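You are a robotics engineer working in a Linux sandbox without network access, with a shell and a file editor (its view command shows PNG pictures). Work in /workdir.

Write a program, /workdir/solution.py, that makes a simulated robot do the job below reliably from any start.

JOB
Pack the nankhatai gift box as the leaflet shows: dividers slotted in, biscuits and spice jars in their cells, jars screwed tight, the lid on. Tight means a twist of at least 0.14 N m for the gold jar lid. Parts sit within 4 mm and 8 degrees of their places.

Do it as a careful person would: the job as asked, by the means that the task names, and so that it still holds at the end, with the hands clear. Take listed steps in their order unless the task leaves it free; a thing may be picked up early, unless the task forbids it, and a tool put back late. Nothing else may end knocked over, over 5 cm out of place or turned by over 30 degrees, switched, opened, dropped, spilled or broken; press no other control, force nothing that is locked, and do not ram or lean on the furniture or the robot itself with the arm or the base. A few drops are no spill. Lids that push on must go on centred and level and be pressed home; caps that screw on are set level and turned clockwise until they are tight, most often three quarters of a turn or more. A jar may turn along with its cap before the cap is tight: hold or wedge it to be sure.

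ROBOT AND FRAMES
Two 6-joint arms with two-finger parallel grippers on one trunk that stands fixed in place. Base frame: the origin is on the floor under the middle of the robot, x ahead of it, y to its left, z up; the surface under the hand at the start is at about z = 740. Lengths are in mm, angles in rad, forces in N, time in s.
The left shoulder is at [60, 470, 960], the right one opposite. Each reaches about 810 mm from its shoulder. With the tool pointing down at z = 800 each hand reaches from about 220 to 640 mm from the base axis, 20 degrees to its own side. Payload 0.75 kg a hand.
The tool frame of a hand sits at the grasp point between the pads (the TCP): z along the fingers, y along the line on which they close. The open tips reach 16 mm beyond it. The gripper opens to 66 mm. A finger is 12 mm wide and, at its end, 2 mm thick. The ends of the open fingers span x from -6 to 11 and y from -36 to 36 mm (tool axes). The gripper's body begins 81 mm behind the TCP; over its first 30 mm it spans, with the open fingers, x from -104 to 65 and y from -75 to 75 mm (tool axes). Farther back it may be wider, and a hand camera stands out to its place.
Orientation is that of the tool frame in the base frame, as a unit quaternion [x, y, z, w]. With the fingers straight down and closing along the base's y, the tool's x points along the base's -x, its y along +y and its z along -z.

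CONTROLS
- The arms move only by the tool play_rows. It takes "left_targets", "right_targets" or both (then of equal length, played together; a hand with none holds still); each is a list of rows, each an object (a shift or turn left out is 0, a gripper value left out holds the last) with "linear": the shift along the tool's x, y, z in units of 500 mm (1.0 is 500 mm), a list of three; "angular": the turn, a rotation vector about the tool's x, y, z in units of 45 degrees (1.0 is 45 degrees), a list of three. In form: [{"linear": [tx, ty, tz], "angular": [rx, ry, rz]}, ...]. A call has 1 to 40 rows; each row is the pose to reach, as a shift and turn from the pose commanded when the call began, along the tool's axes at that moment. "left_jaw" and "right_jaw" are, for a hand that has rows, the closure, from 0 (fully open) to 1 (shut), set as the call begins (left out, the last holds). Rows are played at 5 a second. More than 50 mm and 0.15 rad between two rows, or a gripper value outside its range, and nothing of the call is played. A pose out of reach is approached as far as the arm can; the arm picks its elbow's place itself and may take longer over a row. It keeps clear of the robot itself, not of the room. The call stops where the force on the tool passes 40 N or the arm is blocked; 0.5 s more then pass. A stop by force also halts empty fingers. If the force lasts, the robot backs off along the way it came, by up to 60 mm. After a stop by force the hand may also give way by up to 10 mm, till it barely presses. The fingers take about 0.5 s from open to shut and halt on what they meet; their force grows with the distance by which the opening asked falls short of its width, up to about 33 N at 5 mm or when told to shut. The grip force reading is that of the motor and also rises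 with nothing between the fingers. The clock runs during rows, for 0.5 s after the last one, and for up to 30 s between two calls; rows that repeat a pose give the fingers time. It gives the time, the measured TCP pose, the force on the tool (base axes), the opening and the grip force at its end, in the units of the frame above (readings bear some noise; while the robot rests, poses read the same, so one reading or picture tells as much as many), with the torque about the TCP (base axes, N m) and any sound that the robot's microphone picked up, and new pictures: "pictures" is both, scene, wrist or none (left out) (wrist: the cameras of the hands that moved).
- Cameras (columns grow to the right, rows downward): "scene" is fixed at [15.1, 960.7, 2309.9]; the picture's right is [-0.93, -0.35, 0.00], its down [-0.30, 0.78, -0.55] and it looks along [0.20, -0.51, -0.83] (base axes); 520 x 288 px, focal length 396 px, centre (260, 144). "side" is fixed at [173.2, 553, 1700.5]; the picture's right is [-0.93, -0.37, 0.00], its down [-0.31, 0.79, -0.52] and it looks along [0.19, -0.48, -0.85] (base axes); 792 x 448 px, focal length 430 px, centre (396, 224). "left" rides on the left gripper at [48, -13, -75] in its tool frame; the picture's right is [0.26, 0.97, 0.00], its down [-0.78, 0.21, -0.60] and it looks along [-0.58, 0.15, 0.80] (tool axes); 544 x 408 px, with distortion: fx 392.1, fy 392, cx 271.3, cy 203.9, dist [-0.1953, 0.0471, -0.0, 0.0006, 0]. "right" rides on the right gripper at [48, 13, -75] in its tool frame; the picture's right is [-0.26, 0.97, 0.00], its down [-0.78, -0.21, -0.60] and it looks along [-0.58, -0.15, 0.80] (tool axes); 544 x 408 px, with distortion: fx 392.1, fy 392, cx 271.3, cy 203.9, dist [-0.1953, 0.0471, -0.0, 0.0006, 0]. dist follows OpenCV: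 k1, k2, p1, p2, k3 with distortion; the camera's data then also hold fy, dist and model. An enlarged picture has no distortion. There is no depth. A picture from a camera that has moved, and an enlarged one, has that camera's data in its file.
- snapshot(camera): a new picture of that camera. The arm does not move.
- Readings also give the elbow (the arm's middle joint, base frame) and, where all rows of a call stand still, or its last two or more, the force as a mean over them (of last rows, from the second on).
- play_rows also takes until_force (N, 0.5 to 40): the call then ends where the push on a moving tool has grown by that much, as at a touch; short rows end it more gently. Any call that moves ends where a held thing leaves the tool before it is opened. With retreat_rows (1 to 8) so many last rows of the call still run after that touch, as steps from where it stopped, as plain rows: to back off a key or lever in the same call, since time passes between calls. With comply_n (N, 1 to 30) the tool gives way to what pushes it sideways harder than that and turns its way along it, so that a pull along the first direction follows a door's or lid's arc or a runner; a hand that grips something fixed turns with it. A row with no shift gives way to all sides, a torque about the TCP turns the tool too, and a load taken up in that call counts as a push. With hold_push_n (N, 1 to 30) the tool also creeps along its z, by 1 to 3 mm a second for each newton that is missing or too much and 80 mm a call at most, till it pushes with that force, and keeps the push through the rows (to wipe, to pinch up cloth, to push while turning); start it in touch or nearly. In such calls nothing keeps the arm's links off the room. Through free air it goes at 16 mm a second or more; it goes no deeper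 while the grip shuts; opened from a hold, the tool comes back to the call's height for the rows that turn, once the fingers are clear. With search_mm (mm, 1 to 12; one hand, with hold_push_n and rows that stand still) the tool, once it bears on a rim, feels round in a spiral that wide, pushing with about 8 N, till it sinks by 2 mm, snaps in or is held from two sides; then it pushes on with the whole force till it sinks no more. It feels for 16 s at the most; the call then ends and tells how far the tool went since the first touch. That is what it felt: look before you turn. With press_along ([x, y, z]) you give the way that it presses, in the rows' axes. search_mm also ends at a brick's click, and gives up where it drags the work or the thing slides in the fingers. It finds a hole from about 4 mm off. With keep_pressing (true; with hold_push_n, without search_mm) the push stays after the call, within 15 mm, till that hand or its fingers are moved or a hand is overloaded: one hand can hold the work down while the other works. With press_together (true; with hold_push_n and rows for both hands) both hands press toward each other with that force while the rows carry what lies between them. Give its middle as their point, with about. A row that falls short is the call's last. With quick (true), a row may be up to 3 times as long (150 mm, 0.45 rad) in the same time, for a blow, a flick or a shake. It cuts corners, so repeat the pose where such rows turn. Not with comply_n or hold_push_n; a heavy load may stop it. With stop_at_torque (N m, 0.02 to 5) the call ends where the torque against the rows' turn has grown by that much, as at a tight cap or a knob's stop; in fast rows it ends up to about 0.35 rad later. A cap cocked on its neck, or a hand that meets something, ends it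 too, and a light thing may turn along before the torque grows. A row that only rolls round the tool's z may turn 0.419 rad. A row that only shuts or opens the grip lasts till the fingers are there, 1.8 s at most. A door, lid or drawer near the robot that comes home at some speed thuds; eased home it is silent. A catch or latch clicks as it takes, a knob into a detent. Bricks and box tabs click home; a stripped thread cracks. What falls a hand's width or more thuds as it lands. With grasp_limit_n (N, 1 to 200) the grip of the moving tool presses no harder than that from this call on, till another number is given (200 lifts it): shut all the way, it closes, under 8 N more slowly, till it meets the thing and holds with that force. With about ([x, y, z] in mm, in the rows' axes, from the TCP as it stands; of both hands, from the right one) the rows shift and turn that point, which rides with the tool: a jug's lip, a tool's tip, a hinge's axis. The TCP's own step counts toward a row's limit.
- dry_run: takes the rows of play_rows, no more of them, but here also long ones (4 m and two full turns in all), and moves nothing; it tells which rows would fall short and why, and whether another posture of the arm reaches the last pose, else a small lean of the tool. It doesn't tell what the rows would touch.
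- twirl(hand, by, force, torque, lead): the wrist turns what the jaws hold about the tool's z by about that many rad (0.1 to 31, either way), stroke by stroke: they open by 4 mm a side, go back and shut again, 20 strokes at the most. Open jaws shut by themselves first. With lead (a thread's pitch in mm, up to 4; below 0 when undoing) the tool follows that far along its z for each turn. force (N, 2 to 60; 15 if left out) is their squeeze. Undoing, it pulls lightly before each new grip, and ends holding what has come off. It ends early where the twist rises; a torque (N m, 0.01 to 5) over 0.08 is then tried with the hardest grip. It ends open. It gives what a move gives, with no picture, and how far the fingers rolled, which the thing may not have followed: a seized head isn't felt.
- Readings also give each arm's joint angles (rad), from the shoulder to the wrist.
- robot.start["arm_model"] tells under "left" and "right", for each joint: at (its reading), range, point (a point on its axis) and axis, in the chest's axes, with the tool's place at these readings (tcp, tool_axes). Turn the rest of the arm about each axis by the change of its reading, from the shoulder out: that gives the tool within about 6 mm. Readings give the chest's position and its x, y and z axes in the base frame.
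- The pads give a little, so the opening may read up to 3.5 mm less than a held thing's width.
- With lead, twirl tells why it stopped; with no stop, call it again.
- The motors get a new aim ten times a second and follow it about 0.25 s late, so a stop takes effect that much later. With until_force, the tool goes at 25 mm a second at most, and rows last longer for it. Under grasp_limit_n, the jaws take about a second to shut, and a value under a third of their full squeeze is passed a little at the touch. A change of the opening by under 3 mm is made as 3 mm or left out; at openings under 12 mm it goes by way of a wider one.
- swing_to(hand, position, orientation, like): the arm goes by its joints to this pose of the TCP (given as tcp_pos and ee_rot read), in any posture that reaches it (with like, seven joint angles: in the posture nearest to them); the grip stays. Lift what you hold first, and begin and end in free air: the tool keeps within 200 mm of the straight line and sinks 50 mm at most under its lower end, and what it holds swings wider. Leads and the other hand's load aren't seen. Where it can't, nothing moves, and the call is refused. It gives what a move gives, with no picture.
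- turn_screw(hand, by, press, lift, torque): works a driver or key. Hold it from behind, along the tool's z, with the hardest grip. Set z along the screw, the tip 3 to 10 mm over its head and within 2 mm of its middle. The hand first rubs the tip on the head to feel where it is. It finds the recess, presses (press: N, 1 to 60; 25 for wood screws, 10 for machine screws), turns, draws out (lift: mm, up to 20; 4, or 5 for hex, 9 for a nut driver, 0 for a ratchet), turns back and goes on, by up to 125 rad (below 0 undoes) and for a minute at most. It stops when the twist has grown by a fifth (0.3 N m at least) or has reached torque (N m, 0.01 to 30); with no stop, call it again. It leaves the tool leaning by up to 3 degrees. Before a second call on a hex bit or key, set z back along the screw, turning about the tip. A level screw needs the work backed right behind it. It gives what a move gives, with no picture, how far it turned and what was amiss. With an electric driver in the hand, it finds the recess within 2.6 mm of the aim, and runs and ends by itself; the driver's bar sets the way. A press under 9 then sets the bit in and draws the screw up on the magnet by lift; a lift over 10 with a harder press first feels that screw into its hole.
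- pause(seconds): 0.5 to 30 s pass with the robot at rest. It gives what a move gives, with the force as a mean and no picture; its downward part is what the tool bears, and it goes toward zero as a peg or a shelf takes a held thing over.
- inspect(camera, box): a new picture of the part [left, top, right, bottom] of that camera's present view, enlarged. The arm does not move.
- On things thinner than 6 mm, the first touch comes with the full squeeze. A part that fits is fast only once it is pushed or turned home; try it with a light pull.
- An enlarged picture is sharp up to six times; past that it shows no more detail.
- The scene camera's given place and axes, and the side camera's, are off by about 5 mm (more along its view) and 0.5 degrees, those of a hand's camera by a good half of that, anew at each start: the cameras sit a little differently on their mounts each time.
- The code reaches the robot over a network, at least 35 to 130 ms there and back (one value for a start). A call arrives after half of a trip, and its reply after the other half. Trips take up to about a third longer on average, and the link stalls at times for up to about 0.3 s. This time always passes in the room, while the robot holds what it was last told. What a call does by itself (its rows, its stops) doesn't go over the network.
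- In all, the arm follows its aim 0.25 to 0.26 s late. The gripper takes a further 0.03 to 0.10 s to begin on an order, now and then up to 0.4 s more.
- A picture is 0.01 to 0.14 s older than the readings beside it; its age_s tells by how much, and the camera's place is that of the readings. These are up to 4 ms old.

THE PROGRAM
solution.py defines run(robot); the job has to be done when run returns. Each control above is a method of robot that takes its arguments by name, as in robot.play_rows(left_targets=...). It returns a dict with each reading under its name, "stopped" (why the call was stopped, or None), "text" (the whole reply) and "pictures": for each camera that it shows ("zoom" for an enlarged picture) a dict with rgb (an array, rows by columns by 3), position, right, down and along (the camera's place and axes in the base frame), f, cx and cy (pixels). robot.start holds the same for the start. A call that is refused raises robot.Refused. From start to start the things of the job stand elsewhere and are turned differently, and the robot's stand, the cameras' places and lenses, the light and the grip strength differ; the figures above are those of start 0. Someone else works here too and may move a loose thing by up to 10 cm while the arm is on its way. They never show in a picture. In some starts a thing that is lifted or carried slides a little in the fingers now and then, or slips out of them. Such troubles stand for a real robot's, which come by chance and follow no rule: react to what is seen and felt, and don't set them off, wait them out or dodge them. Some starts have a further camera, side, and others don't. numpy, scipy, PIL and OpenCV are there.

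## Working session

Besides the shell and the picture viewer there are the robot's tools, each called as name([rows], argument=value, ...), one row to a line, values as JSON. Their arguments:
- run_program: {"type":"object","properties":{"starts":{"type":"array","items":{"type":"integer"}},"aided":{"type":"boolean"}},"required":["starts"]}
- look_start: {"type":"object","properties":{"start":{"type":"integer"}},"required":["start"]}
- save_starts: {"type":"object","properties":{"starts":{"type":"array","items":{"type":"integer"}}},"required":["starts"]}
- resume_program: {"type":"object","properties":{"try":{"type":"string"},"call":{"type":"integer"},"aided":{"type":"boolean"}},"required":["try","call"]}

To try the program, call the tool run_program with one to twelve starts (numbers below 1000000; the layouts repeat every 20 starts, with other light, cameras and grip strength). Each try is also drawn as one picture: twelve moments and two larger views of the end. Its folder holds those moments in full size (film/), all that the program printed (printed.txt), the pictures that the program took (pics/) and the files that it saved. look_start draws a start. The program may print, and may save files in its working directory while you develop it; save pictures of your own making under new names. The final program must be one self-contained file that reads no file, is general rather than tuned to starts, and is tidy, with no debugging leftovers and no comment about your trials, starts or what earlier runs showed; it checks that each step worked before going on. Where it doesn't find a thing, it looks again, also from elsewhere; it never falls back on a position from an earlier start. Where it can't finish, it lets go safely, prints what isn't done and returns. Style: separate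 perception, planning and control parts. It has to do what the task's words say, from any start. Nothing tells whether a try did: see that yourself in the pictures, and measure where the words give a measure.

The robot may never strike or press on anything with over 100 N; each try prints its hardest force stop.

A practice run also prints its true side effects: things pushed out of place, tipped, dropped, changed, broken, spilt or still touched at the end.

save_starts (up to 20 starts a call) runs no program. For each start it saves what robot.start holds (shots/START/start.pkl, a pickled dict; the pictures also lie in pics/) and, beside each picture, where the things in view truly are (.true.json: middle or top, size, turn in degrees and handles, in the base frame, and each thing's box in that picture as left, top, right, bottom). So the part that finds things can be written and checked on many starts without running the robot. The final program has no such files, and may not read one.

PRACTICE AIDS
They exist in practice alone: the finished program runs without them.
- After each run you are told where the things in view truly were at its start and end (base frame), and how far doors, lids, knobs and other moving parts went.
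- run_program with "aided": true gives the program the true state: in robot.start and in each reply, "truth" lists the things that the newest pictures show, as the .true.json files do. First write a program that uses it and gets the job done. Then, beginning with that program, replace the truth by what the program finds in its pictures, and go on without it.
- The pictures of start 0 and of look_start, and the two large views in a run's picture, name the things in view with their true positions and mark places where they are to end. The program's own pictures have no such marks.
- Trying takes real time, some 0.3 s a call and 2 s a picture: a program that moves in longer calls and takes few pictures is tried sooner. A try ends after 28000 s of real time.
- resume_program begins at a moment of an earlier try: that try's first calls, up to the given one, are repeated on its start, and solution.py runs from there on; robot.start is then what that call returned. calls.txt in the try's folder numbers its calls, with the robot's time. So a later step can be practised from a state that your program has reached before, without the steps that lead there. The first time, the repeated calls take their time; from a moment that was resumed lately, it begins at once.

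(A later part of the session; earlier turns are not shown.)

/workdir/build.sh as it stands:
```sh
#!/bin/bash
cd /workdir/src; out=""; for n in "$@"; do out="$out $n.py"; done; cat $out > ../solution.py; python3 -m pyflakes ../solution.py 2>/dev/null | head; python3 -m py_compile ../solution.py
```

```bash
cd /workdir; ls; ls src; wc -l src/*; cat b.sh
```

```text
__pycache__
b.sh
build.sh
cases.pkl
crop.py
crops.py
e.py
e1.py
e10.py
e11.py
e2.py
e3.py
e4.py
e5.py
err.pkl
fit1.pkl
fit2.pkl
kin.py
kin_test.py
lg.sh
lib0.py
lib1.py
lib2.py
lib3.py
lib4.py
mont.py
pics
run.txt
runs
shots
show.py
show_truth.py
show_truth2.py
solution.py
src
src_031
src_037
start0
sub.py
t1.py
t10.py
t11.py
t12.py
t13.py
t14.py
t15.py
t2.py
t20.py
t21.py
t22.py
t23.py
t24.py
t25.py
t26.py
t27.py
t28.py
t29.py
t3.py
t30.py
t31.py
t32.py
t33.py
t34.py
t35.py
t36.py
t37.py
t38.py
t4.py
t40.py
t41.py
t42.py
t43.py
t44.py
t45.py
t46.py
t47.py
t48.py
t49.py
t5.py
t50.py
t51.py
t52.py
t53.py
t54.py
t55.py
t56.py
t57.py
t58.py
t59.py
t6.py
t60.py
t61.py
t62.py
t63.py
t64.py
t65.py
t7.py
t8.py
t9.py
truth_all.pkl
v
views.py
vis0.py
x1.sh
x2.sh
x3.sh
a_geom.py
b_vision.py
c_parts.py
d_find.py
dev.py
e_calib.py
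f_scene.py
g_plan.py
h_arm.py
i_job.py
old
    167 src/a_geom.py
    218 src/b_vision.py
    281 src/c_parts.py
    194 src/d_find.py
    102 src/dev.py
     75 src/e_calib.py
    240 src/f_scene.py
    351 src/g_plan.py
    154 src/h_arm.py
    464 src/i_job.py
      0 src/old
   2246 total
#!/bin/bash
# ./b.sh [run call]: development build;  ./b.sh final
cd /workdir
if [ "$1" = final ]; then ./build.sh a_geom b_vision c_parts d_find e_calib f_scene g_plan h_arm i_job; exit; fi
./build.sh a_geom b_vision c_parts d_find e_calib f_scene g_plan h_arm i_job dev
[ -n "$1" ] && sed -i "s/^RESUME=None/RESUME=('$1',$2)/" solution.py
exit 0wc: src/old: Is a directory
```

```bash
cd /workdir; cat src/i_job.py
```

```text
# =============================================================================
# Control: looking about
# =============================================================================

class Scout:
    """Moves the hands, one at a time, and keeps the scene up to date with their cameras."""
    ROUGHLY = [20, 20, 15, 0.1, 0.1, 0.1]
    CALIBRATION_VIEWS = [(420, 10, 0, 0), (320, 10, 0, 0), (230, 25, 0, 0), (400, 40, 0, 0), (250, 15, 25, 40),
                         (250, 20, 0, 90), (250, 15, -25, -40), (250, 20, 0, -90), (350, 30, -20, -30),
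                         (350, 30, 20, 30)]
    SURVEY_AIMS = [(330, 60), (470, 60), (610, 60), (610, 270), (470, 270), (330, 270),
                   (330, 480), (470, 480), (610, 480)]

    def __init__(self, robot):
        self.scene = Scene()
        self.arms = left, right = Arm(robot, "left"), Arm(robot, "right")
        left.other, right.other = right, left
        self.models = [arm.model for arm in self.arms]

    def travel(self, arm, target, opening=None):
        points, thing = hand_points(opening or arm.gap), arm.load and arm.load.thing
        if thing:
            points = np.vstack([points] + [block.faces(10) for block in thing.shape.blocks(inverse(arm.load.hold))])
        arm.follow(route(arm.model, arm.tool, target, points, self.scene.obstacles(thing)), opening=opening)

    def park(self, arm):
        if norm(difference(arm.tool, arm.rest)[:3]) > 80:
            self.travel(arm, arm.rest)

    def go(self, arm, target, opening=None):
        self.park(arm.other)
        self.travel(arm, target, opening)

    def look(self, arm, target, *wishes, **more):
        tool = viewpoint(arm.model, self.scene.obstacles(), np.array(target, float), *wishes, **more)
        if tool is None:
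            raise Trouble(f"the {arm.side} hand has no place to look from")
        self.go(arm, tool, None if arm.load else Arm.OPEN)
        return arm.picture()

    def look_over(self, arm, middle, aside=0):
        """A picture of the whole box or lid."""
        return self.look(arm, middle - 45 * rot_z(heading(arm.model, middle))[:, 0], 320, -12, aside)

    def nearest_arm(self, point):
        return min(self.arms, key=lambda arm: norm(point - arm.kinematics.shoulder) + 1000 * bool(arm.load))

    def calibrate(self):
        """Each hand looks at the box from many sides; all begins anew if the box moves meanwhile."""
        for aim in ((500, 0), (420, 120), (420, -80), (500, 0), (350, 0)):
            rough = search_box(self.look(self.arms[0], aim + (TABLE,), 450, 10), self.ROUGHLY, UPRIGHT_READING)
            if rough and self.calibrate_on(Calibration(self.models, rough.pose)):
                return
        raise Trouble("the box is not to be found")

    def calibrate_on(self, calibration):
        for arm in self.arms:
            floors, misses = [], 0
            for view in self.CALIBRATION_VIEWS:
                floor = self.sight_box(arm, calibration, view)
                floors += [] if floor is None else [floor]
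                misses += floor is None
                if misses == 3:
                    return False
            arm.cast += np.median(np.vstack(floors), 0) - WHITE
        self.scene.box = calibration.box
        return any(self.sight_box(self.arms[0], calibration, view) is not None for view in self.CALIBRATION_VIEWS[1:3])

    def sight_box(self, arm, calibration, view):
        """Adds a view to the calibration and gives the tones of the box's floor in it; None if it is of no use."""
        picture = self.look(arm, calibration.box[:3, 3], *view)
        fit = fit_outline([picture], box_outline, calibration.box, self.ROUGHLY, (30, 20, 12, 6, 3, 2))
        if not fit.good(0.6, 80):
            fit = search_box(picture, self.ROUGHLY, calibration.box)
        if fit and fit.good(0.6, 80) and calibration.add(arm.model, arm.joints, picture, fit):
            return floor_tones(picture, fit.pose)
        return None

    def survey(self, out=-10):
        """Pictures of the whole table."""
        return [self.look(arm, (x, y * np.sign(arm.rest[1, 3]), TABLE + 10), 390, out, facing=0)
                for arm in self.arms for x, y in self.SURVEY_AIMS]

    def explore(self):
        self.calibrate()
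        pictures = self.survey()
        self.find_box(self.arms[1])
        self.scene.edges, self.scene.fixtures = find_surroundings(pictures, self.scene.box)
        self.scene.take_stock(pictures)
        if not self.knows_all():
            self.scene.take_stock(self.survey(out=12))

    def knows_all(self):
        return not any(self.scene.missing(kind) for kind in KINDS)

    def follow_traces(self):
        """Looks for what has gone missing around the places where it last was."""
        while self.scene.traces:
            trace = self.scene.traces.pop()
            for out, aside in ((-10, 0), (10, 20), (10, -20)):
                if not self.knows_all():
                    self.scene.take_stock([self.look(self.nearest_arm(trace), trace, 340, out, aside)])

    def find_box(self, arm):
        """A picture of the box, which is searched for if it isn't where it was."""
        for aside in (0, 20, -20):
            picture = self.look_over(arm, self.scene.box[:3, 3] + BOX_RIM * EZ, aside)
            if self.scene.refit_box(picture, leeway=40):
                return picture
            wide = self.look(arm, self.scene.box[:3, 3], 450, 0, aside)
            fit = search_box(wide, [20, 20, 2, 0.01, 0.01, 0.1], self.scene.box)
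            if fit:
                self.scene.move_box(fit.pose)
        raise Trouble("the box is not to be found")

    def look_closely(self, arm, thing, aside=0):
        if thing.shape in DIVIDERS:
            facing = heading(arm.model, thing.middle)
            facing += wrapped(yaw_of(thing.pose) + np.pi / 2 - facing, np.pi)
            return self.look(arm, thing.middle, 260, 8, aside, facing=facing)
        if thing.shape is LID:
            return self.look_over(arm, thing.middle, aside)
        return self.look(arm, thing.middle, 190, 8 if thing.shape is CAP else -12, aside)

    def locate(self, arm, thing):
        """Finds a loose thing again from close by."""
        scene = self.scene
        for aside in (0, 22):
            picture = self.look_closely(arm, thing, aside)
            fit = fit_resting([picture], thing.shape, flat_pose(*thing.middle, yaw_of(thing.pose)),
                              scene.supports(thing.shape, thing.middle), scene.screens_near(thing))
            if thing.shape.is_clear(fit):
                thing.pose = fit.pose
                return
        scene.lose(thing)
        raise Trouble(f"the {thing.kind.name} is no longer where it was")

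    def measure(self, arm, thing, aside=0):
        """A close picture of a packed thing, by which it and the box are brought up to date."""
        picture = self.look_closely(arm, thing, aside)
        self.scene.refit_box(picture)
        return picture, self.scene.refit(thing, picture, thing.play)

    def check_box(self, arm, new=None):
        """Looks into the box. What isn't in its place on a closer look counts as loose again."""
        scene, overview = self.scene, self.find_box(arm)
        for thing in scene.packed():
            if thing.shape in DIVIDERS and thing is not new:
                continue
            for aside in (None, 0, 18):
                if aside is None:
                    picture, fit = overview, scene.refit(thing, overview, thing.play)
                else:
                    picture, fit = self.measure(arm, thing, aside)
                if thing.shape in DIVIDERS:
                    is_there = thing.shape.is_clear(fit)
                else:
                    is_there = fit.good(0.35, 15) and (thing is not new or scene.shows(picture, thing))
                if is_there and scene.is_in_place(thing):
                    break
            else:
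                print(f"The {thing.kind.name} isn't in its place.")
                thing.packed = None


# =============================================================================
# Control: the job
# =============================================================================

class Packer(Scout):
    """Works through the leaflet's steps; after any trouble it looks again and takes up the work anew."""
    PATIENCE = 14
    TIGHT = 0.14        # N m
    FULL_THREAD = 5.5   # rad; a cap that feels tight sooner is tried once more

    def work(self):
        self.explore()
        setbacks = 0
        while self.scene.to_do() and setbacks < self.PATIENCE:
            count = len(self.scene.to_do())
            try:
                self.do(easiest_step(self.models, self.scene))
            except Trouble as trouble:
                print(f"Trouble: {trouble}.")
                self.recover()
            setbacks += len(self.scene.to_do()) >= count

    def do(self, step):
        scene = self.scene
        if step.kind is None:
            self.bring_box(step)
            return self.tighten(step)
        for out in (-10, 12):
            if not scene.loose(step.kind):
                scene.take_stock(self.survey(out))
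        thing = choose_thing(self.models, scene, step)
        if thing is None:
            raise Trouble(f"no {step.kind.name} is to be found")
        self.bring_box(step, [take_option(model, scene, thing) for model in self.models])
        arm = min(self.arms, key=lambda arm: plan_grasp(arm.model, scene, thing, step)[0])
        if step.jar:
            self.measure(arm, scene.packed_for(step.jar))
        self.locate(arm, thing)
        self.grasp(arm, thing, step)
        if scene.is_in_cell(thing, step):
            self.nudge(arm, step)
        else:
            self.lift(arm)
            self.put(arm, step)
        return self.check_lid(arm, thing) if thing.shape is LID else self.check_part(arm, thing, step)

    def bring_box(self, step, options=None):
        """Slides the box to where the step can be done well."""
        for _ in range(3):
            free = [arm.model for arm in self.arms if not arm.load]
            slide = plan_slide(self.models, free, self.scene, step, options)
            if slide is None:
                return
            self.slide_box(self.arms[self.models.index(slide.model)], slide)

    def slide_box(self, arm, slide):
        scene = self.scene
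        self.find_box(arm)
        if norm(difference(scene.box, slide.path[0])[:3]) > 6:
            return
        self.go(arm, shifted(scene.box @ slide.hold, 28 * EZ), WALL_GRIP.opening)
        arm.move(scene.box @ slide.hold)
        arm.shut(WALL_GRIP)
        hold = inverse(scene.box) @ arm.tool
        tools = [arm.tool] + list(slide.path[1:] @ hold)
        try:
            arm.follow([q for a, b in zip(tools, tools[1:]) for q in line(arm.model, a, b, 8)], touch=True)
        finally:
            scene.move_box(arm.tool @ inverse(hold))
        arm.relax()
        arm.open(WALL_GRIP.release)
        arm.rise(45)
        self.check_box(arm)

    def grasp(self, arm, thing, step):
        scene = self.scene
        for _ in range(3):
            grip, before = grip_for(scene, thing), thing.pose
            cost, grasp = plan_grasp(arm.model, scene, thing, step)
            if not np.isfinite(cost):
                raise Trouble(f"the {thing.kind.name} is out of reach")
            self.go(arm, thing.pose @ shifted(grasp, (thing.shape.top - grip.tips + 14) * EZ), grip.opening)
            picture, lean = arm.picture(), 0.015 + 0.4 * tilt_of(thing.pose)
            if scene.is_inside(thing):
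                scene.refit_box(picture)
            if not thing.shape.is_clear(scene.refit(thing, picture, [2.5, 2.5, 1.5, lean, lean, 0.04])):
                self.locate(arm, thing)
            elif is_slight(difference(thing.pose, before), 4, 5 * DEG):
                break
        else:
            raise Trouble(f"the {thing.kind.name} isn't seen clearly")
        arm.move(thing.pose @ shifted(grasp, (thing.shape.top - grip.tips + 3) * EZ))
        arm.move(thing.pose @ grasp, step=6)
        arm.shut(grip)
        arm.load = Load(thing, grip, pinched(inverse(thing.pose) @ arm.tool, grasp), thing.pose)

    @staticmethod
    def lift(arm):
        load = arm.load
        for height in (24, 14, 14):
            arm.rise(height)
            if (load.thing.pose - load.origin)[2, 3] > 14:
                return
        raise Trouble(f"the {load.thing.kind.name} is stuck")

    def nudge(self, arm, step):
        """Slides the held thing to the middle of its cell."""
        thing = arm.load.thing
        place = min(self.scene.box @ step.place @ thing.shape.alike, key=lambda at: norm(difference(at, thing.pose)))
        now = flat_pose(*thing.middle[:2], place[2, 3], yaw_of(thing.pose))
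        arm.reach(shifted(place, EZ) @ inverse(now) @ arm.tool)
        self.let_go(arm)
        thing.pose, thing.packed = place, step

    def put(self, arm, step):
        thing = arm.load.thing
        for attempt in range(6):
            place = self.line_up(arm, step)
            if self.lower(arm, place) < arm.load.grip.slack + 0.3 * attempt:
                break
            print(f"The {thing.kind.name} has caught on something.")
            arm.relax()
            arm.rise(24)
            if step.jar:
                self.measure(arm.other, self.scene.packed_for(step.jar))
        else:
            raise Trouble(f"the {thing.kind.name} won't go in")
        self.let_go(arm)
        thing.pose, thing.packed = flat_pose(*thing.pose[:2, 3], place[2, 3], yaw_of(thing.pose)), step

    def line_up(self, arm, step):
        """Brings the held thing over its place, sees both in one picture and gives that place."""
        scene, load = self.scene, arm.load
        grip, trust = load.grip, {}
        for _ in range(6):
            cost, place = plan_place(arm.model, scene, load.thing, step, load.hold)
            if not np.isfinite(cost):
                raise Trouble(f"the place of the {load.thing.kind.name} is out of reach")
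            target = shifted(scene.box @ place, grip.hover * EZ) @ load.hold
            self.go(arm, target)
            if not arm.holds(grip):
                raise Trouble(f"the {load.thing.kind.name} has slipped out")
            picture = arm.picture()
            load.hold = refit_hold(picture, arm.tool, load.thing.shape, load.hold)
            if not scene.refit_box(picture, **trust):
                self.find_box(arm.other)
                trust = {"leeway": 8, "weakest": -1}
                self.bring_box(step, [Option(arm.model, load.hold[None], load.hold[None], np.zeros(1))])
            elif is_slight(difference(shifted(scene.box @ place, grip.hover * EZ) @ load.hold, target), 4, 3 * DEG):
                return scene.box @ place
        raise Trouble(f"the {load.thing.kind.name} can't be lined up")

    @staticmethod
    def lower(arm, place):
        """Lowers the held thing, seats it and gives the height over its place at which it has come to rest."""
        thing, grip, hold = arm.load.thing, arm.load.grip, arm.load.hold

        def height():
            return (thing.pose - place)[2, 3]

        def tool_at(level):
            return shifted(place, level * EZ) @ hold

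        arm.reach(tool_at(grip.entry + 4))
        for level in sorted({max(grip.entry - 10, grip.drop), grip.drop}, reverse=True):
            arm.move(tool_at(level), step=4, touch=True)
            if height() > level + 6.5:
                arm.wiggle(tool_at(height() - 7))
                arm.move(tool_at(level), step=4, touch=True)
            if height() > level + 6.5:
                return np.inf
        if grip.press:
            arm.press(tool_at(0), grip.press)
            if height() > grip.slack:
                arm.wiggle(tool_at(height() - 3))
            arm.press(tool_at(0), grip.press)
        elif norm((thing.pose - place)[:2, 3]) > 1.2:
            arm.reach(tool_at(grip.drop))
        return height()

    @staticmethod
    def let_go(arm):
        shape, grip = arm.load.thing.shape, arm.load.grip
        arm.relax()
        arm.open(grip.release)
        arm.rise(shape.top - grip.tips + 12)

    def check_part(self, arm, thing, step):
        self.check_box(arm, thing)
        if step.jar and thing.packed:
            jar = self.scene.packed_for(step.jar)
            jar.shape, jar.pose = CLOSED_JAR, shifted(jar.pose, (thing.pose - jar.pose)[:3, 3] * [1, 1, 0])
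            self.scene.things.remove(thing)

    def check_lid(self, arm, lid):
        self.locate(arm, lid)
        if not self.scene.is_in_place(lid):
            lid.packed = None

    def tighten(self, step):
        """Screws a cap down, stroke by stroke; the jar's corners wedge in its cell and hold it."""
        scene, grip = self.scene, TWIST_GRIP
        jar = scene.packed_for(step.jar)
        arm = min(self.arms, key=lambda arm: twist_costs(arm.model, scene.box, step))
        self.go(arm, upright(arm.model, apply(jar.pose, (grip.tips + 25) * EZ), -ROLL_LIMIT), grip.opening)
        picture = arm.picture()
        is_seen = scene.refit_box(picture)
        cap = Thing(JAR_CAP, jar.pose @ pose(CAP_SET_ON * EZ))
        if not (is_seen and CAP.is_clear(scene.refit(cap, picture, [2.5, 2.5, 1.5, 0.01, 0.01, 0.01], jar))):
            raise Trouble(f"the lid of the {jar.kind.name} isn't where it was")
        axis = apply(scene.box @ step.jar.place, grip.tips * EZ)
        middle, turned, was_stiff = cap.pose[:2, 3], 0.0, False
        for _ in range(5):
            arm.reach(upright(arm.model, np.r_[middle, axis[2]], -ROLL_LIMIT))
            arm.shut(grip)
            is_stiff = self.stroke(arm, axis)
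            arm.relax()
            middle, turned = apply(arm.tool, PAD)[:2], turned + arm.joints[5] + ROLL_LIMIT
            if is_stiff and (was_stiff or turned > self.FULL_THREAD):
                jar.shape = TIGHT_JAR
                square = upright(arm.model, apply(arm.tool, FINGER_END), arm.joints[5] - WEDGE_TURN)
                arm.move(square, touch=True)
                arm.reach(shifted(square, (axis - apply(square, FINGER_END)) * [1, 1, 0] + EZ))
                arm.relax()
                break
            was_stiff = is_stiff
            arm.open(grip.release)
            arm.rise(9)
            arm.follow([np.r_[arm.joints[:5], -ROLL_LIMIT]])
        jar.pose = flat_pose(*apply(arm.tool, PAD)[:2], jar.pose[2, 3], yaw_of(scene.box))
        arm.open(grip.release)
        arm.rise(25)
        self.check_box(arm)

    def stroke(self, arm, axis):
        """Rolls the wrist clockwise round the axis; True once the twist is over its mark beyond the readings' doubt.

        The hand presses harder while the twist lasts, so that the box doesn't turn. The stroke ends
        early where the fingers slip off the cap's middle or slide down it.
        """
        twists, gap = np.zeros(2), arm.gap
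        while arm.joints[5] < ROLL_LIMIT - 0.2 and (twists > 0.1).sum() < 12:
            roll = 0.3 if twists[-1] < 0.05 and twists[-2] < 0.09 else 0.06
            arm.press(upright(arm.model, axis, arm.joints[5] + roll), TWIST_GRIP.press + 0.3 * (twists > 0.1).sum(), roll)
            twists = np.r_[twists, arm.twist()]
            if (twists[-2:].min() > self.TIGHT + 0.06
                    or any(twists[-count:].mean() > self.TIGHT + 0.075 / count ** 0.5 for count in range(3, 9))):
                return True
            if apply(arm.tool, FINGER_END)[2] < axis[2] - 5 or arm.gap < gap - 1.3:
                break
        return False

    def free_hands(self):
        """Puts back what is held, lets go and rises."""
        for arm in self.arms:
            load = arm.load
            arm.relax()
            if load and arm.holds(load.grip):
                if norm((load.thing.pose - load.origin)[:2, 3]) > 10:
                    self.go(arm, shifted(load.origin, 30 * EZ) @ load.hold)
                    arm.reach(shifted(load.origin, 12 * EZ) @ load.hold)
                arm.move(load.origin @ load.hold, step=5, touch=True)
                if (load.thing.pose - load.origin)[2, 3] > 4:
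                    arm.wiggle(load.origin @ load.hold)
                self.let_go(arm)
                continue
            if load:
                fallen = load.thing.pose
                load.thing.pose = flat_pose(*fallen[:2, 3], load.origin[2, 3], yaw_of(fallen))
            arm.open(min(arm.gap + 10, Arm.OPEN))
            if arm.tool[2, 3] < TABLE + 110:
                arm.rise(50)

    def recover(self):
        try:
            self.free_hands()
            self.check_box(self.nearest_arm(self.scene.box[:3, 3]))
            self.follow_traces()
        except Trouble as trouble:
            print(f"More trouble: {trouble}.")


def run(robot):
    packer = Packer(robot)
    try:
        packer.work()
    except Trouble as trouble:
        print(f"Giving up: {trouble}.")
    try:
        if any(arm.load for arm in packer.arms):
            packer.free_hands()
        for arm in packer.arms:
            packer.park(arm)
    except Trouble as trouble:
        print(f"The hands aren't clear: {trouble}.")
    left = [step.name for step in packer.scene.to_do()]
    print("Not done: " + "; ".join(left) + "." if left else "The box is packed and closed.")
```

```bash
cd /workdir; cat src/f_scene.py src/h_arm.py
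```

```text
# =============================================================================
# Perception: what is known of the table, and what the leaflet asks for
# =============================================================================

@dataclass(eq=False)
class Step:
    """One thing to do. The leaflet orders the stages; within one, any order will do."""
    stage: int
    name: str
    kind: Kind              # of the part to put in; None where a jar is to be screwed tight
    place: np.ndarray       # the part's pose in the box
    jar: "Step" = None      # for a jar's lid: the step that packs the jar


def leaflet():
    def packing(stage, kind, x, y, yaw=0.0):
        return Step(stage, f"{kind.name} in its place", kind, flat_pose(x, y, BOX_FLOOR, yaw))

    columns, row = (-62.5, 0.0, 62.5), 57.5
    dividers = [packing(1, LONG_DIVIDER, 0, side * GROOVE_AT[1]) for side in (1, -1)]
    dividers += [packing(2, SHORT_DIVIDER, side * GROOVE_AT[0], 0, np.pi / 2) for side in (1, -1)]
    jars = [packing(3, kind, x, 0) for kind, x in zip((SAFFRON, PISTACHIO, CLOVE), columns)]
    caps = [Step(4, f"lid on the {jar.kind.name}", JAR_CAP, shifted(jar.place, CAP_SET_ON * EZ), jar) for jar in jars]
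    twists = [Step(5, f"{cap.jar.kind.name} screwed tight", None, cap.place, cap.jar) for cap in caps]
    biscuits = [packing(6, kind, x, side * row) for side in (1, -1)
                for kind, x in zip((COCOA, ROSE, CARDAMOM)[::side], columns)]
    return dividers + jars + caps + twists + biscuits + [packing(7, BOX_LID, 0, 0)]


STEPS = leaflet()
UPRIGHT_READING = flat_pose(0, 0, 0, -np.pi / 2)    # of the box's two like poses, the one nearer to this counts
# A jar that is still open and its loose lid have more leeway, for the jar is set right when it is screwed tight.
LEEWAY = {JAR: (11, 3, 20), CLOSED_JAR: (11, 3, 25), CAP: (7, 3, 13), TIGHT_JAR: (2.7, 3, 5.5), BISCUIT: (2.9, 3, 6)}
KINDS = [BOX_LID] + list(dict.fromkeys(step.kind for step in STEPS[:-1] if step.kind))


@dataclass(eq=False)
class Thing:
    kind: Kind
    pose: np.ndarray
    packed: Step = None     # the step that it has fulfilled
    shape: Shape = None     # a jar's shape tells how far its lid has come

    def __post_init__(self):
        self.shape = self.shape or self.kind.shape

    @property
    def middle(self):
        return apply(self.pose, self.shape.middle * EZ)

    @property
    def play(self):
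        """How far it may be from where it was packed, along and about its own axes."""
        return [1, 0.7, 2, 0.003, 0.03, 0.01] if self.shape in DIVIDERS else [1.5, 1.5, 0.1, 0.001, 0.001, 0.04]

    def blocks(self):
        return self.shape.blocks(self.pose)

    def covers(self, point, margin=0.0):
        return self.blocks()[0].aside(point) < margin


class Scene:
    """The box, the parts and what else stands on the table."""
    TABLE_BLOCK = Block(pose((600, 0, TABLE - 100)), np.array([600.0, 1200, 100]))
    UNKNOWN = Block(pose((600, 0, TABLE)), np.array([600.0, 1200, 85]))
    FARTHEST = 735.0    # no hand can take what lies farther ahead

    def __init__(self):
        self.box = None
        self.things = []
        self.traces = []    # where things were before they went missing
        self.misses = []    # the kinds and places of all things that weren't there on a closer look
        self.edges, self.fixtures = None, [self.UNKNOWN]

    def obstacles(self, *without):
        blocks = [block for thing in self.things if thing not in without for block in thing.blocks()]
        return [self.TABLE_BLOCK] + self.fixtures + blocks + ([] if self.box is None else box_blocks(self.box))

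    def loose(self, kind=None):
        return [thing for thing in self.things if not thing.packed and kind in (None, thing.kind)]

    def packed(self):
        return [thing for thing in self.things if thing.packed]

    def packed_for(self, step):
        return next((thing for thing in self.things if thing.packed is step), None)

    def is_done(self, step):
        thing = self.packed_for(step.jar or step)
        wanted = (CLOSED_JAR, TIGHT_JAR) if step.kind else (TIGHT_JAR,)
        return thing is not None and (not step.jar or thing.shape in wanted)

    def to_do(self):
        return [step for step in STEPS if not self.is_done(step)]

    def missing(self, kind):
        """How many things of this kind are neither known nor used up."""
        known = [thing for thing in self.things
                 if thing.kind is kind or kind is JAR_CAP and thing.shape in (CLOSED_JAR, TIGHT_JAR)]
        return sum(step.kind is kind for step in STEPS) - len(known)

    def in_box(self, thing):
        return inverse(self.box) @ thing.pose

    def is_inside(self, thing):
        return np.all(abs(self.in_box(thing)[:2, 3]) < BOX_OUTER)

    def place_for(self, step):
        """Where the step's part belongs, in the box's frame; a cap follows its jar."""
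        jar = step.jar and self.packed_for(step.jar)
        return flat_pose(*self.in_box(jar)[:2, 3], step.place[2, 3]) if jar else step.place

    def move_box(self, seen):
        """Takes the box, with all that is in it, to where it has been seen."""
        box = flat_pose(*seen[:2, 3], TABLE, yaw_of(seen))
        for thing in self.things:
            if thing.packed or self.is_inside(thing):
                thing.pose = box @ self.in_box(thing)
        self.box = box

    def screens(self):
        return [block for thing in self.things for block in thing.shape.screens(thing.pose)]

    def screens_near(self, thing, *without):
        near = [other for other in self.things if other not in (thing, *without) and other.shape is not LID
                and other.covers(thing.middle, 120)]
        walls_too = box_blocks(self.box)[1:] if thing.shape is not LID else []
        return [block for other in near for block in other.blocks()] + walls_too

    def outline(self, eye):
        """The outline of the box with the dividers that are in it."""
        out = box_outline(eye)
        for thing in self.packed():
            if thing.shape in DIVIDERS:
                out.include(thing.shape.outline, thing.packed.place, eye)
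        return out

    def refit_box(self, picture, leeway=3.5, weakest=0.33):
        """Brings the box's pose up to date if the picture shows it within this leeway, and tells whether it does.

        One stretch of its walls looks much like another, so edges of both directions have to match.
        """
        fit = fit_outline([picture], self.outline, self.box, [5, 5, 1, 0.004, 0.004, 0.05], (20, 12, 6, 3, 2),
                          self.screens())
        is_seen = fit.good(0.45, 30) and fit.weakest >= weakest and norm((fit.pose - self.box)[:2, 3]) < leeway
        if is_seen:
            self.move_box(fit.pose)
        return is_seen

    def refit(self, thing, picture, spread, *without):
        """Brings a thing's pose up to date if the picture shows it clearly, and gives the fit."""
        near, far = (fit_outline([picture], thing.shape.outline, thing.pose, spread, reaches,
                                 self.screens_near(thing, *without), axes=thing.pose[:3, :3])
                     for reaches in ((4, 2), (14, 8, 4, 2)))
        fit = far if far.merit > 1.25 * near.merit else near
        if thing.shape.is_clear(fit):
            thing.pose = squared_up(picture, fit.pose) if thing.shape is TIGHT_JAR else fit.pose
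        return fit

    def shows(self, picture, thing):
        """Whether the picture shows a packed thing's colour, and not that of what lies under it."""
        pixels = picture.project(apply(thing.pose, thing.shape.top * EZ + 8 * RADIAL))
        seen = np.median(sample(picture.tones, pixels[None])[0], 0)
        under = thing.packed.jar.kind.colour if thing.packed.jar else EMPTY_CELL
        return picture.shows(pixels).all() and thing.kind.colour.likeness(seen) > under.likeness(seen)

    def misfit(self, thing, step):
        """How far the thing is from the step's place: aside, in height and in angle."""
        places, at = self.place_for(step) @ thing.shape.alike, self.in_box(thing)
        off = apply(at, thing.shape.middle * EZ) - apply(places[0], thing.shape.middle * EZ)
        askew = min(norm(difference(at, place)[3:]) for place in places) if thing.shape.turns < 24 else tilt_of(at)
        return np.array([norm(off[:2]), abs(off[2]), askew / DEG])

    def is_in_place(self, thing):
        return np.all(self.misfit(thing, thing.packed) < LEEWAY.get(thing.shape, (3.3, 3, 6)))

    def is_in_cell(self, thing, step):
        """Whether a part stands on the floor of its cell, so that a nudge will set it right."""
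        return (thing.shape in (TIGHT_JAR, BISCUIT) and tilt_of(thing.pose) < 8 * DEG
                and np.all(self.misfit(thing, step) < (10, 4, 45)))

    def lose(self, thing):
        self.things.remove(thing)
        self.traces.append(np.r_[thing.middle[:2], TABLE])
        self.misses.append((thing.kind, thing.middle))

    def is_vacant(self, point):
        tall = [block for block in self.fixtures if block.half[2] > MAT] + box_blocks(self.box)[1:]
        return (beyond_table(self.edges, point) < 0 and point[0] < self.FARTHEST
                and all(block.aside(point) > 10 for block in tall)
                and not any(thing.covers(point, 8) for thing in self.things))

    def supports(self, shape, point):
        """The heights of what a thing may stand on at this point."""
        if box_blocks(self.box)[0].aside(point) < 0:
            return [TABLE + BOX_FLOOR]
        aside = min((block.aside(point) for block in self.fixtures if block.half[2] < MAT), default=np.inf)
        return [TABLE] * bool(aside > -8) + [TABLE + MAT] * bool(aside < shape.solids[0][0][0] + 8)

    def take_stock(self, pictures):
        """Finds the parts that are neither packed nor known already; the clearest sightings count first."""
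        found = []
        for kind in filter(self.missing, KINDS):
            spots = [spot for spot in spots_of(kind, pictures)
                     if self.is_vacant(spot[:3, 3]) and clearest(pictures, spot[:3, 3], 1)]
            for spot in spots[:self.missing(kind) + 4]:
                point = spot[:3, 3]
                fit = fit_resting(clearest(pictures, point, 4), kind.shape, spot, self.supports(kind.shape, point),
                                  self.screens())
                doubts = sum(missed is kind and norm(place - point) < 25 for missed, place in self.misses)
                if fit.good(kind.shape.proof * (0.85 + 0.15 * doubts), 20):
                    found.append((fit.share / kind.shape.proof - 0.3 * doubts, Thing(kind, fit.pose)))
        for _, thing in sorted(found, key=lambda sighting: -sighting[0]):
            if self.missing(thing.kind) and self.is_vacant(thing.middle):
                self.things.append(thing)


def pinched(hold, planned):
    """The tool's pose on a thing once the pads have closed: square to it and midway."""
    axis = unit(planned[:3, 1] * [1, 1, 0])
    rotation, pad = aligning(hold[:3, 1], axis) @ hold[:3, :3], apply(hold, PAD)
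    return pose(pad - axis * (axis @ pad) - rotation @ PAD, rotation)


def refit_hold(picture, tool, shape, hold):
    """The tool's pose on what it holds, as the picture shows it. The thing may have slid or swung between the pads."""
    def fit(spread, reaches, swing=0 * EX):
        start = tool @ pose(PAD, turn(swing)) @ pose(-PAD) @ inverse(hold)
        return fit_outline([picture], shape.outline, tool @ inverse(hold), spread, reaches, (), start, tool[:3, :3])

    spin = 0.02 if shape is LID else 0.005
    swings = [0 * EX, 0.14 * EY, -0.14 * EY] + [0.07 * EZ, -0.07 * EZ] * (shape is LID)
    near = fit([0.6, 0.4, 0.4, 0.003, 0.003, spin], (4, 2))
    far = max((fit([4, 0.7, 4, 0.01, 0.1, 2 * spin], (14, 8, 4, 2), swing) for swing in swings),
              key=lambda candidate: candidate.merit)
    best = far if far.merit > 1.4 * near.merit else near
    return inverse(best.pose) @ tool if best.good(0.5, 12) else hold


# =============================================================================
# Control: one arm
# =============================================================================

class Trouble(Exception):
    """Something is not as it should be, so the step has to be begun anew."""


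@dataclass
class Load:
    thing: Thing
    grip: Grip
    hold: np.ndarray    # the tool's pose on the thing
    origin: np.ndarray  # where the thing was taken from


class Arm:
    """Moves one hand to true poses, making up for the sag and the friction of its joints."""
    OPEN = 66.0
    STICKINESS = 0.8
    STIFFNESS = np.array([180, 180, 180, 20, 20, 7])
    REVERSAL = np.array([0.7, 0.7, 1.5, 2, 2, 2]) / 1000
    ROLL = np.eye(6)[5]

    def __init__(self, robot, side):
        self.robot, self.side, self.other = robot, side, None
        self.kinematics = Kinematics(robot.start, side)
        self.load = None
        self.read(robot.start)
        self.model = HandModel(self.kinematics, self.reading, robot.start["pictures"][side])
        self.rest = pose((300, 450 * np.sign(self.kinematics.shoulder[1]), 1000), TOOL_DOWN)
        self.cast = np.zeros(3, np.float32)
        self.drag = np.zeros(6)
        self.command = self.joints + self.lag(self.joints, self.drag)

    def read(self, reply):
        self.reading = pose(reply[self.side + "_tcp_pos"],
                            Rotation.from_quat(reply[self.side + "_ee_rot"]).as_matrix())
        self.joints = self.kinematics.inverse(self.reading)
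        self.gap = reply[self.side + "_finger_gap"]
        self.torque = np.array(reply[self.side + "_torque"])
        if self.load:
            self.load.thing.pose = self.tool @ inverse(self.load.hold)

    def call(self, targets, opening=None, **options):
        options[self.side + "_targets"] = [{"linear": (step[:3, 3] / 500).tolist(),
                                            "angular": (rotvec(step) / (np.pi / 4)).tolist()} for step in targets]
        if opening is not None:
            options[self.side + "_jaw"] = float(np.clip(1 - opening / self.OPEN, 0, 1))
        try:
            reply = self.robot.play_rows(**options)
        except self.robot.Refused as refusal:
            raise Trouble(f"the {self.side} arm refused to move: {refusal}") from refusal
        self.read(reply)
        self.other.read(reply)
        if reply["stopped"]:
            self.command = self.joints.copy()
            raise Trouble(f"the {self.side} arm stopped: {reply['stopped']}")

    @property
    def tool(self):
        return self.model.tool(self.joints)

    def lag(self, q, drag):
        """Command less reading for each joint; drag is +1 or -1 by the way that it last moved."""
        upper, fore = np.sin(q[1] + self.kinematics.crank), np.sin(q[1] + q[2])
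        hand = 0.2 * (fore * np.cos(q[4]) + np.cos(q[1] + q[2]) * np.sin(q[4]) * np.cos(q[3]))
        sag = np.array([0, -14 * upper - 12 * fore - 29 * hand, -7 * fore + 4 * hand, 0, -13 * hand, 0])
        friction = np.array([2.2, 8 + 9 * abs(upper) + 5 * hand, 5.4, 2.8, 3.2, 2.2])
        return (sag + drag * friction * self.STICKINESS) / 1000

    def play(self, commands, opening=None, hold=1):
        """Sends joint commands as rows."""
        rows = [self.command]
        for command in commands:
            rows += sweep(self.kinematics, rows[-1], command, 46.0, 0.14)
        rows = np.array(rows[1:] + rows[-1:] * hold)
        for part in np.array_split(rows, np.ceil(len(rows) / 40)):
            self.call(inverse(self.kinematics.forward(self.command)) @ self.kinematics.forward(part), opening)
            self.command = part[-1]

    def follow(self, path, touch=False, **options):
        """Plays a path of joint angles. With touch, a lag at its end counts as contact, not as drift."""
        before, commands = self.joints, []
        for previous, q in zip([self.joints] + path, path):
            self.drag = np.clip(self.drag + (q - previous) / self.REVERSAL, -1, 1)
            commands.append(q + self.lag(q, self.drag))
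        self.play(commands, **options)
        if not touch:
            self.settle(before)

    def settle(self, before):
        """Takes the arm's place in free air as the new base of the friction model."""
        sag = self.lag(self.joints, 0)
        held = np.clip((self.command - self.joints - sag) / (self.lag(self.joints, 1) - sag), -1, 1)
        self.drag = np.where(abs(self.joints - before) > 0.003, self.drag, held)
        self.command = self.joints + self.lag(self.joints, self.drag)

    def move(self, target, step=8.0, **options):
        self.follow(line(self.model, self.tool, target, step), **options)

    def reach(self, target):
        """Moves to the target, and once more if the hand has come to rest beside it."""
        for _ in range(3):
            self.move(target, step=5)
            if norm((self.tool - target)[:3, 3] * [1, 1, 0.4]) < 1.1:
                break

    def wiggle(self, target):
        """Circles round the target, so that an edge that has caught can find its way."""
        ways = np.vstack([1.2 * RADIAL[::6], 2.2 * RADIAL[::6], [0 * EX]])
        self.follow(list(self.model.joints(shifted(target, ways))), touch=True)

    def rise(self, height):
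        self.move(shifted(self.tool, height * EZ), step=6.0)

    def press(self, target, force, roll=0.0):
        """Bears down on what the hand touches, straight over the target, and rolls the wrist on by this much."""
        over = shifted(target, (self.tool - target)[2, 3] * EZ)
        q, lower = self.model.joints(shifted(over, np.outer([0, -3], EZ)))
        self.drag = np.clip(self.drag + (lower - q) / self.REVERSAL, -1, 1)
        heights = self.kinematics.forward(q + 1e-3 * np.eye(7, 6))[:, 2, 3]
        command = q + self.lag(q, self.drag) - force * (heights[:6] - heights[6]) / self.STIFFNESS
        self.play([np.r_[command[:5], self.command[5] + roll]], hold=2)

    def relax(self):
        """Stops pushing, so that the hand won't spring away when it lets go."""
        self.drag = np.zeros(6)
        self.play([self.joints + self.lag(self.joints, 0)])

    def shut(self, grip):
        self.call([np.eye(4)], 0, grasp_limit_n=grip.force)
        if not self.holds(grip):
            raise Trouble(f"the {self.side} hand has shut to {self.gap} mm instead of {grip.width} mm")

    def holds(self, grip):
        return max(grip.width - 4.5, 0.3 * grip.width) < self.gap < grip.width + 2

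    def open(self, opening):
        self.load = None
        self.call([np.eye(4)], opening)

    def picture(self):
        shot = self.robot.snapshot(camera=self.side)["pictures"][self.side]
        picture = Picture(shot, self.tool @ self.model.mount, self.cast)
        for sign in (-1, 1):
            picture.hide(apply(self.tool, finger_points(self.gap, sign)))
        return picture

    def twist(self):
        """The clockwise torque that the wrist puts on what it holds, beyond its own friction."""
        return (self.STIFFNESS[5] * (self.command[5] - self.joints[5] - 0.008) + self.torque[2] - 0.03) / 2
```

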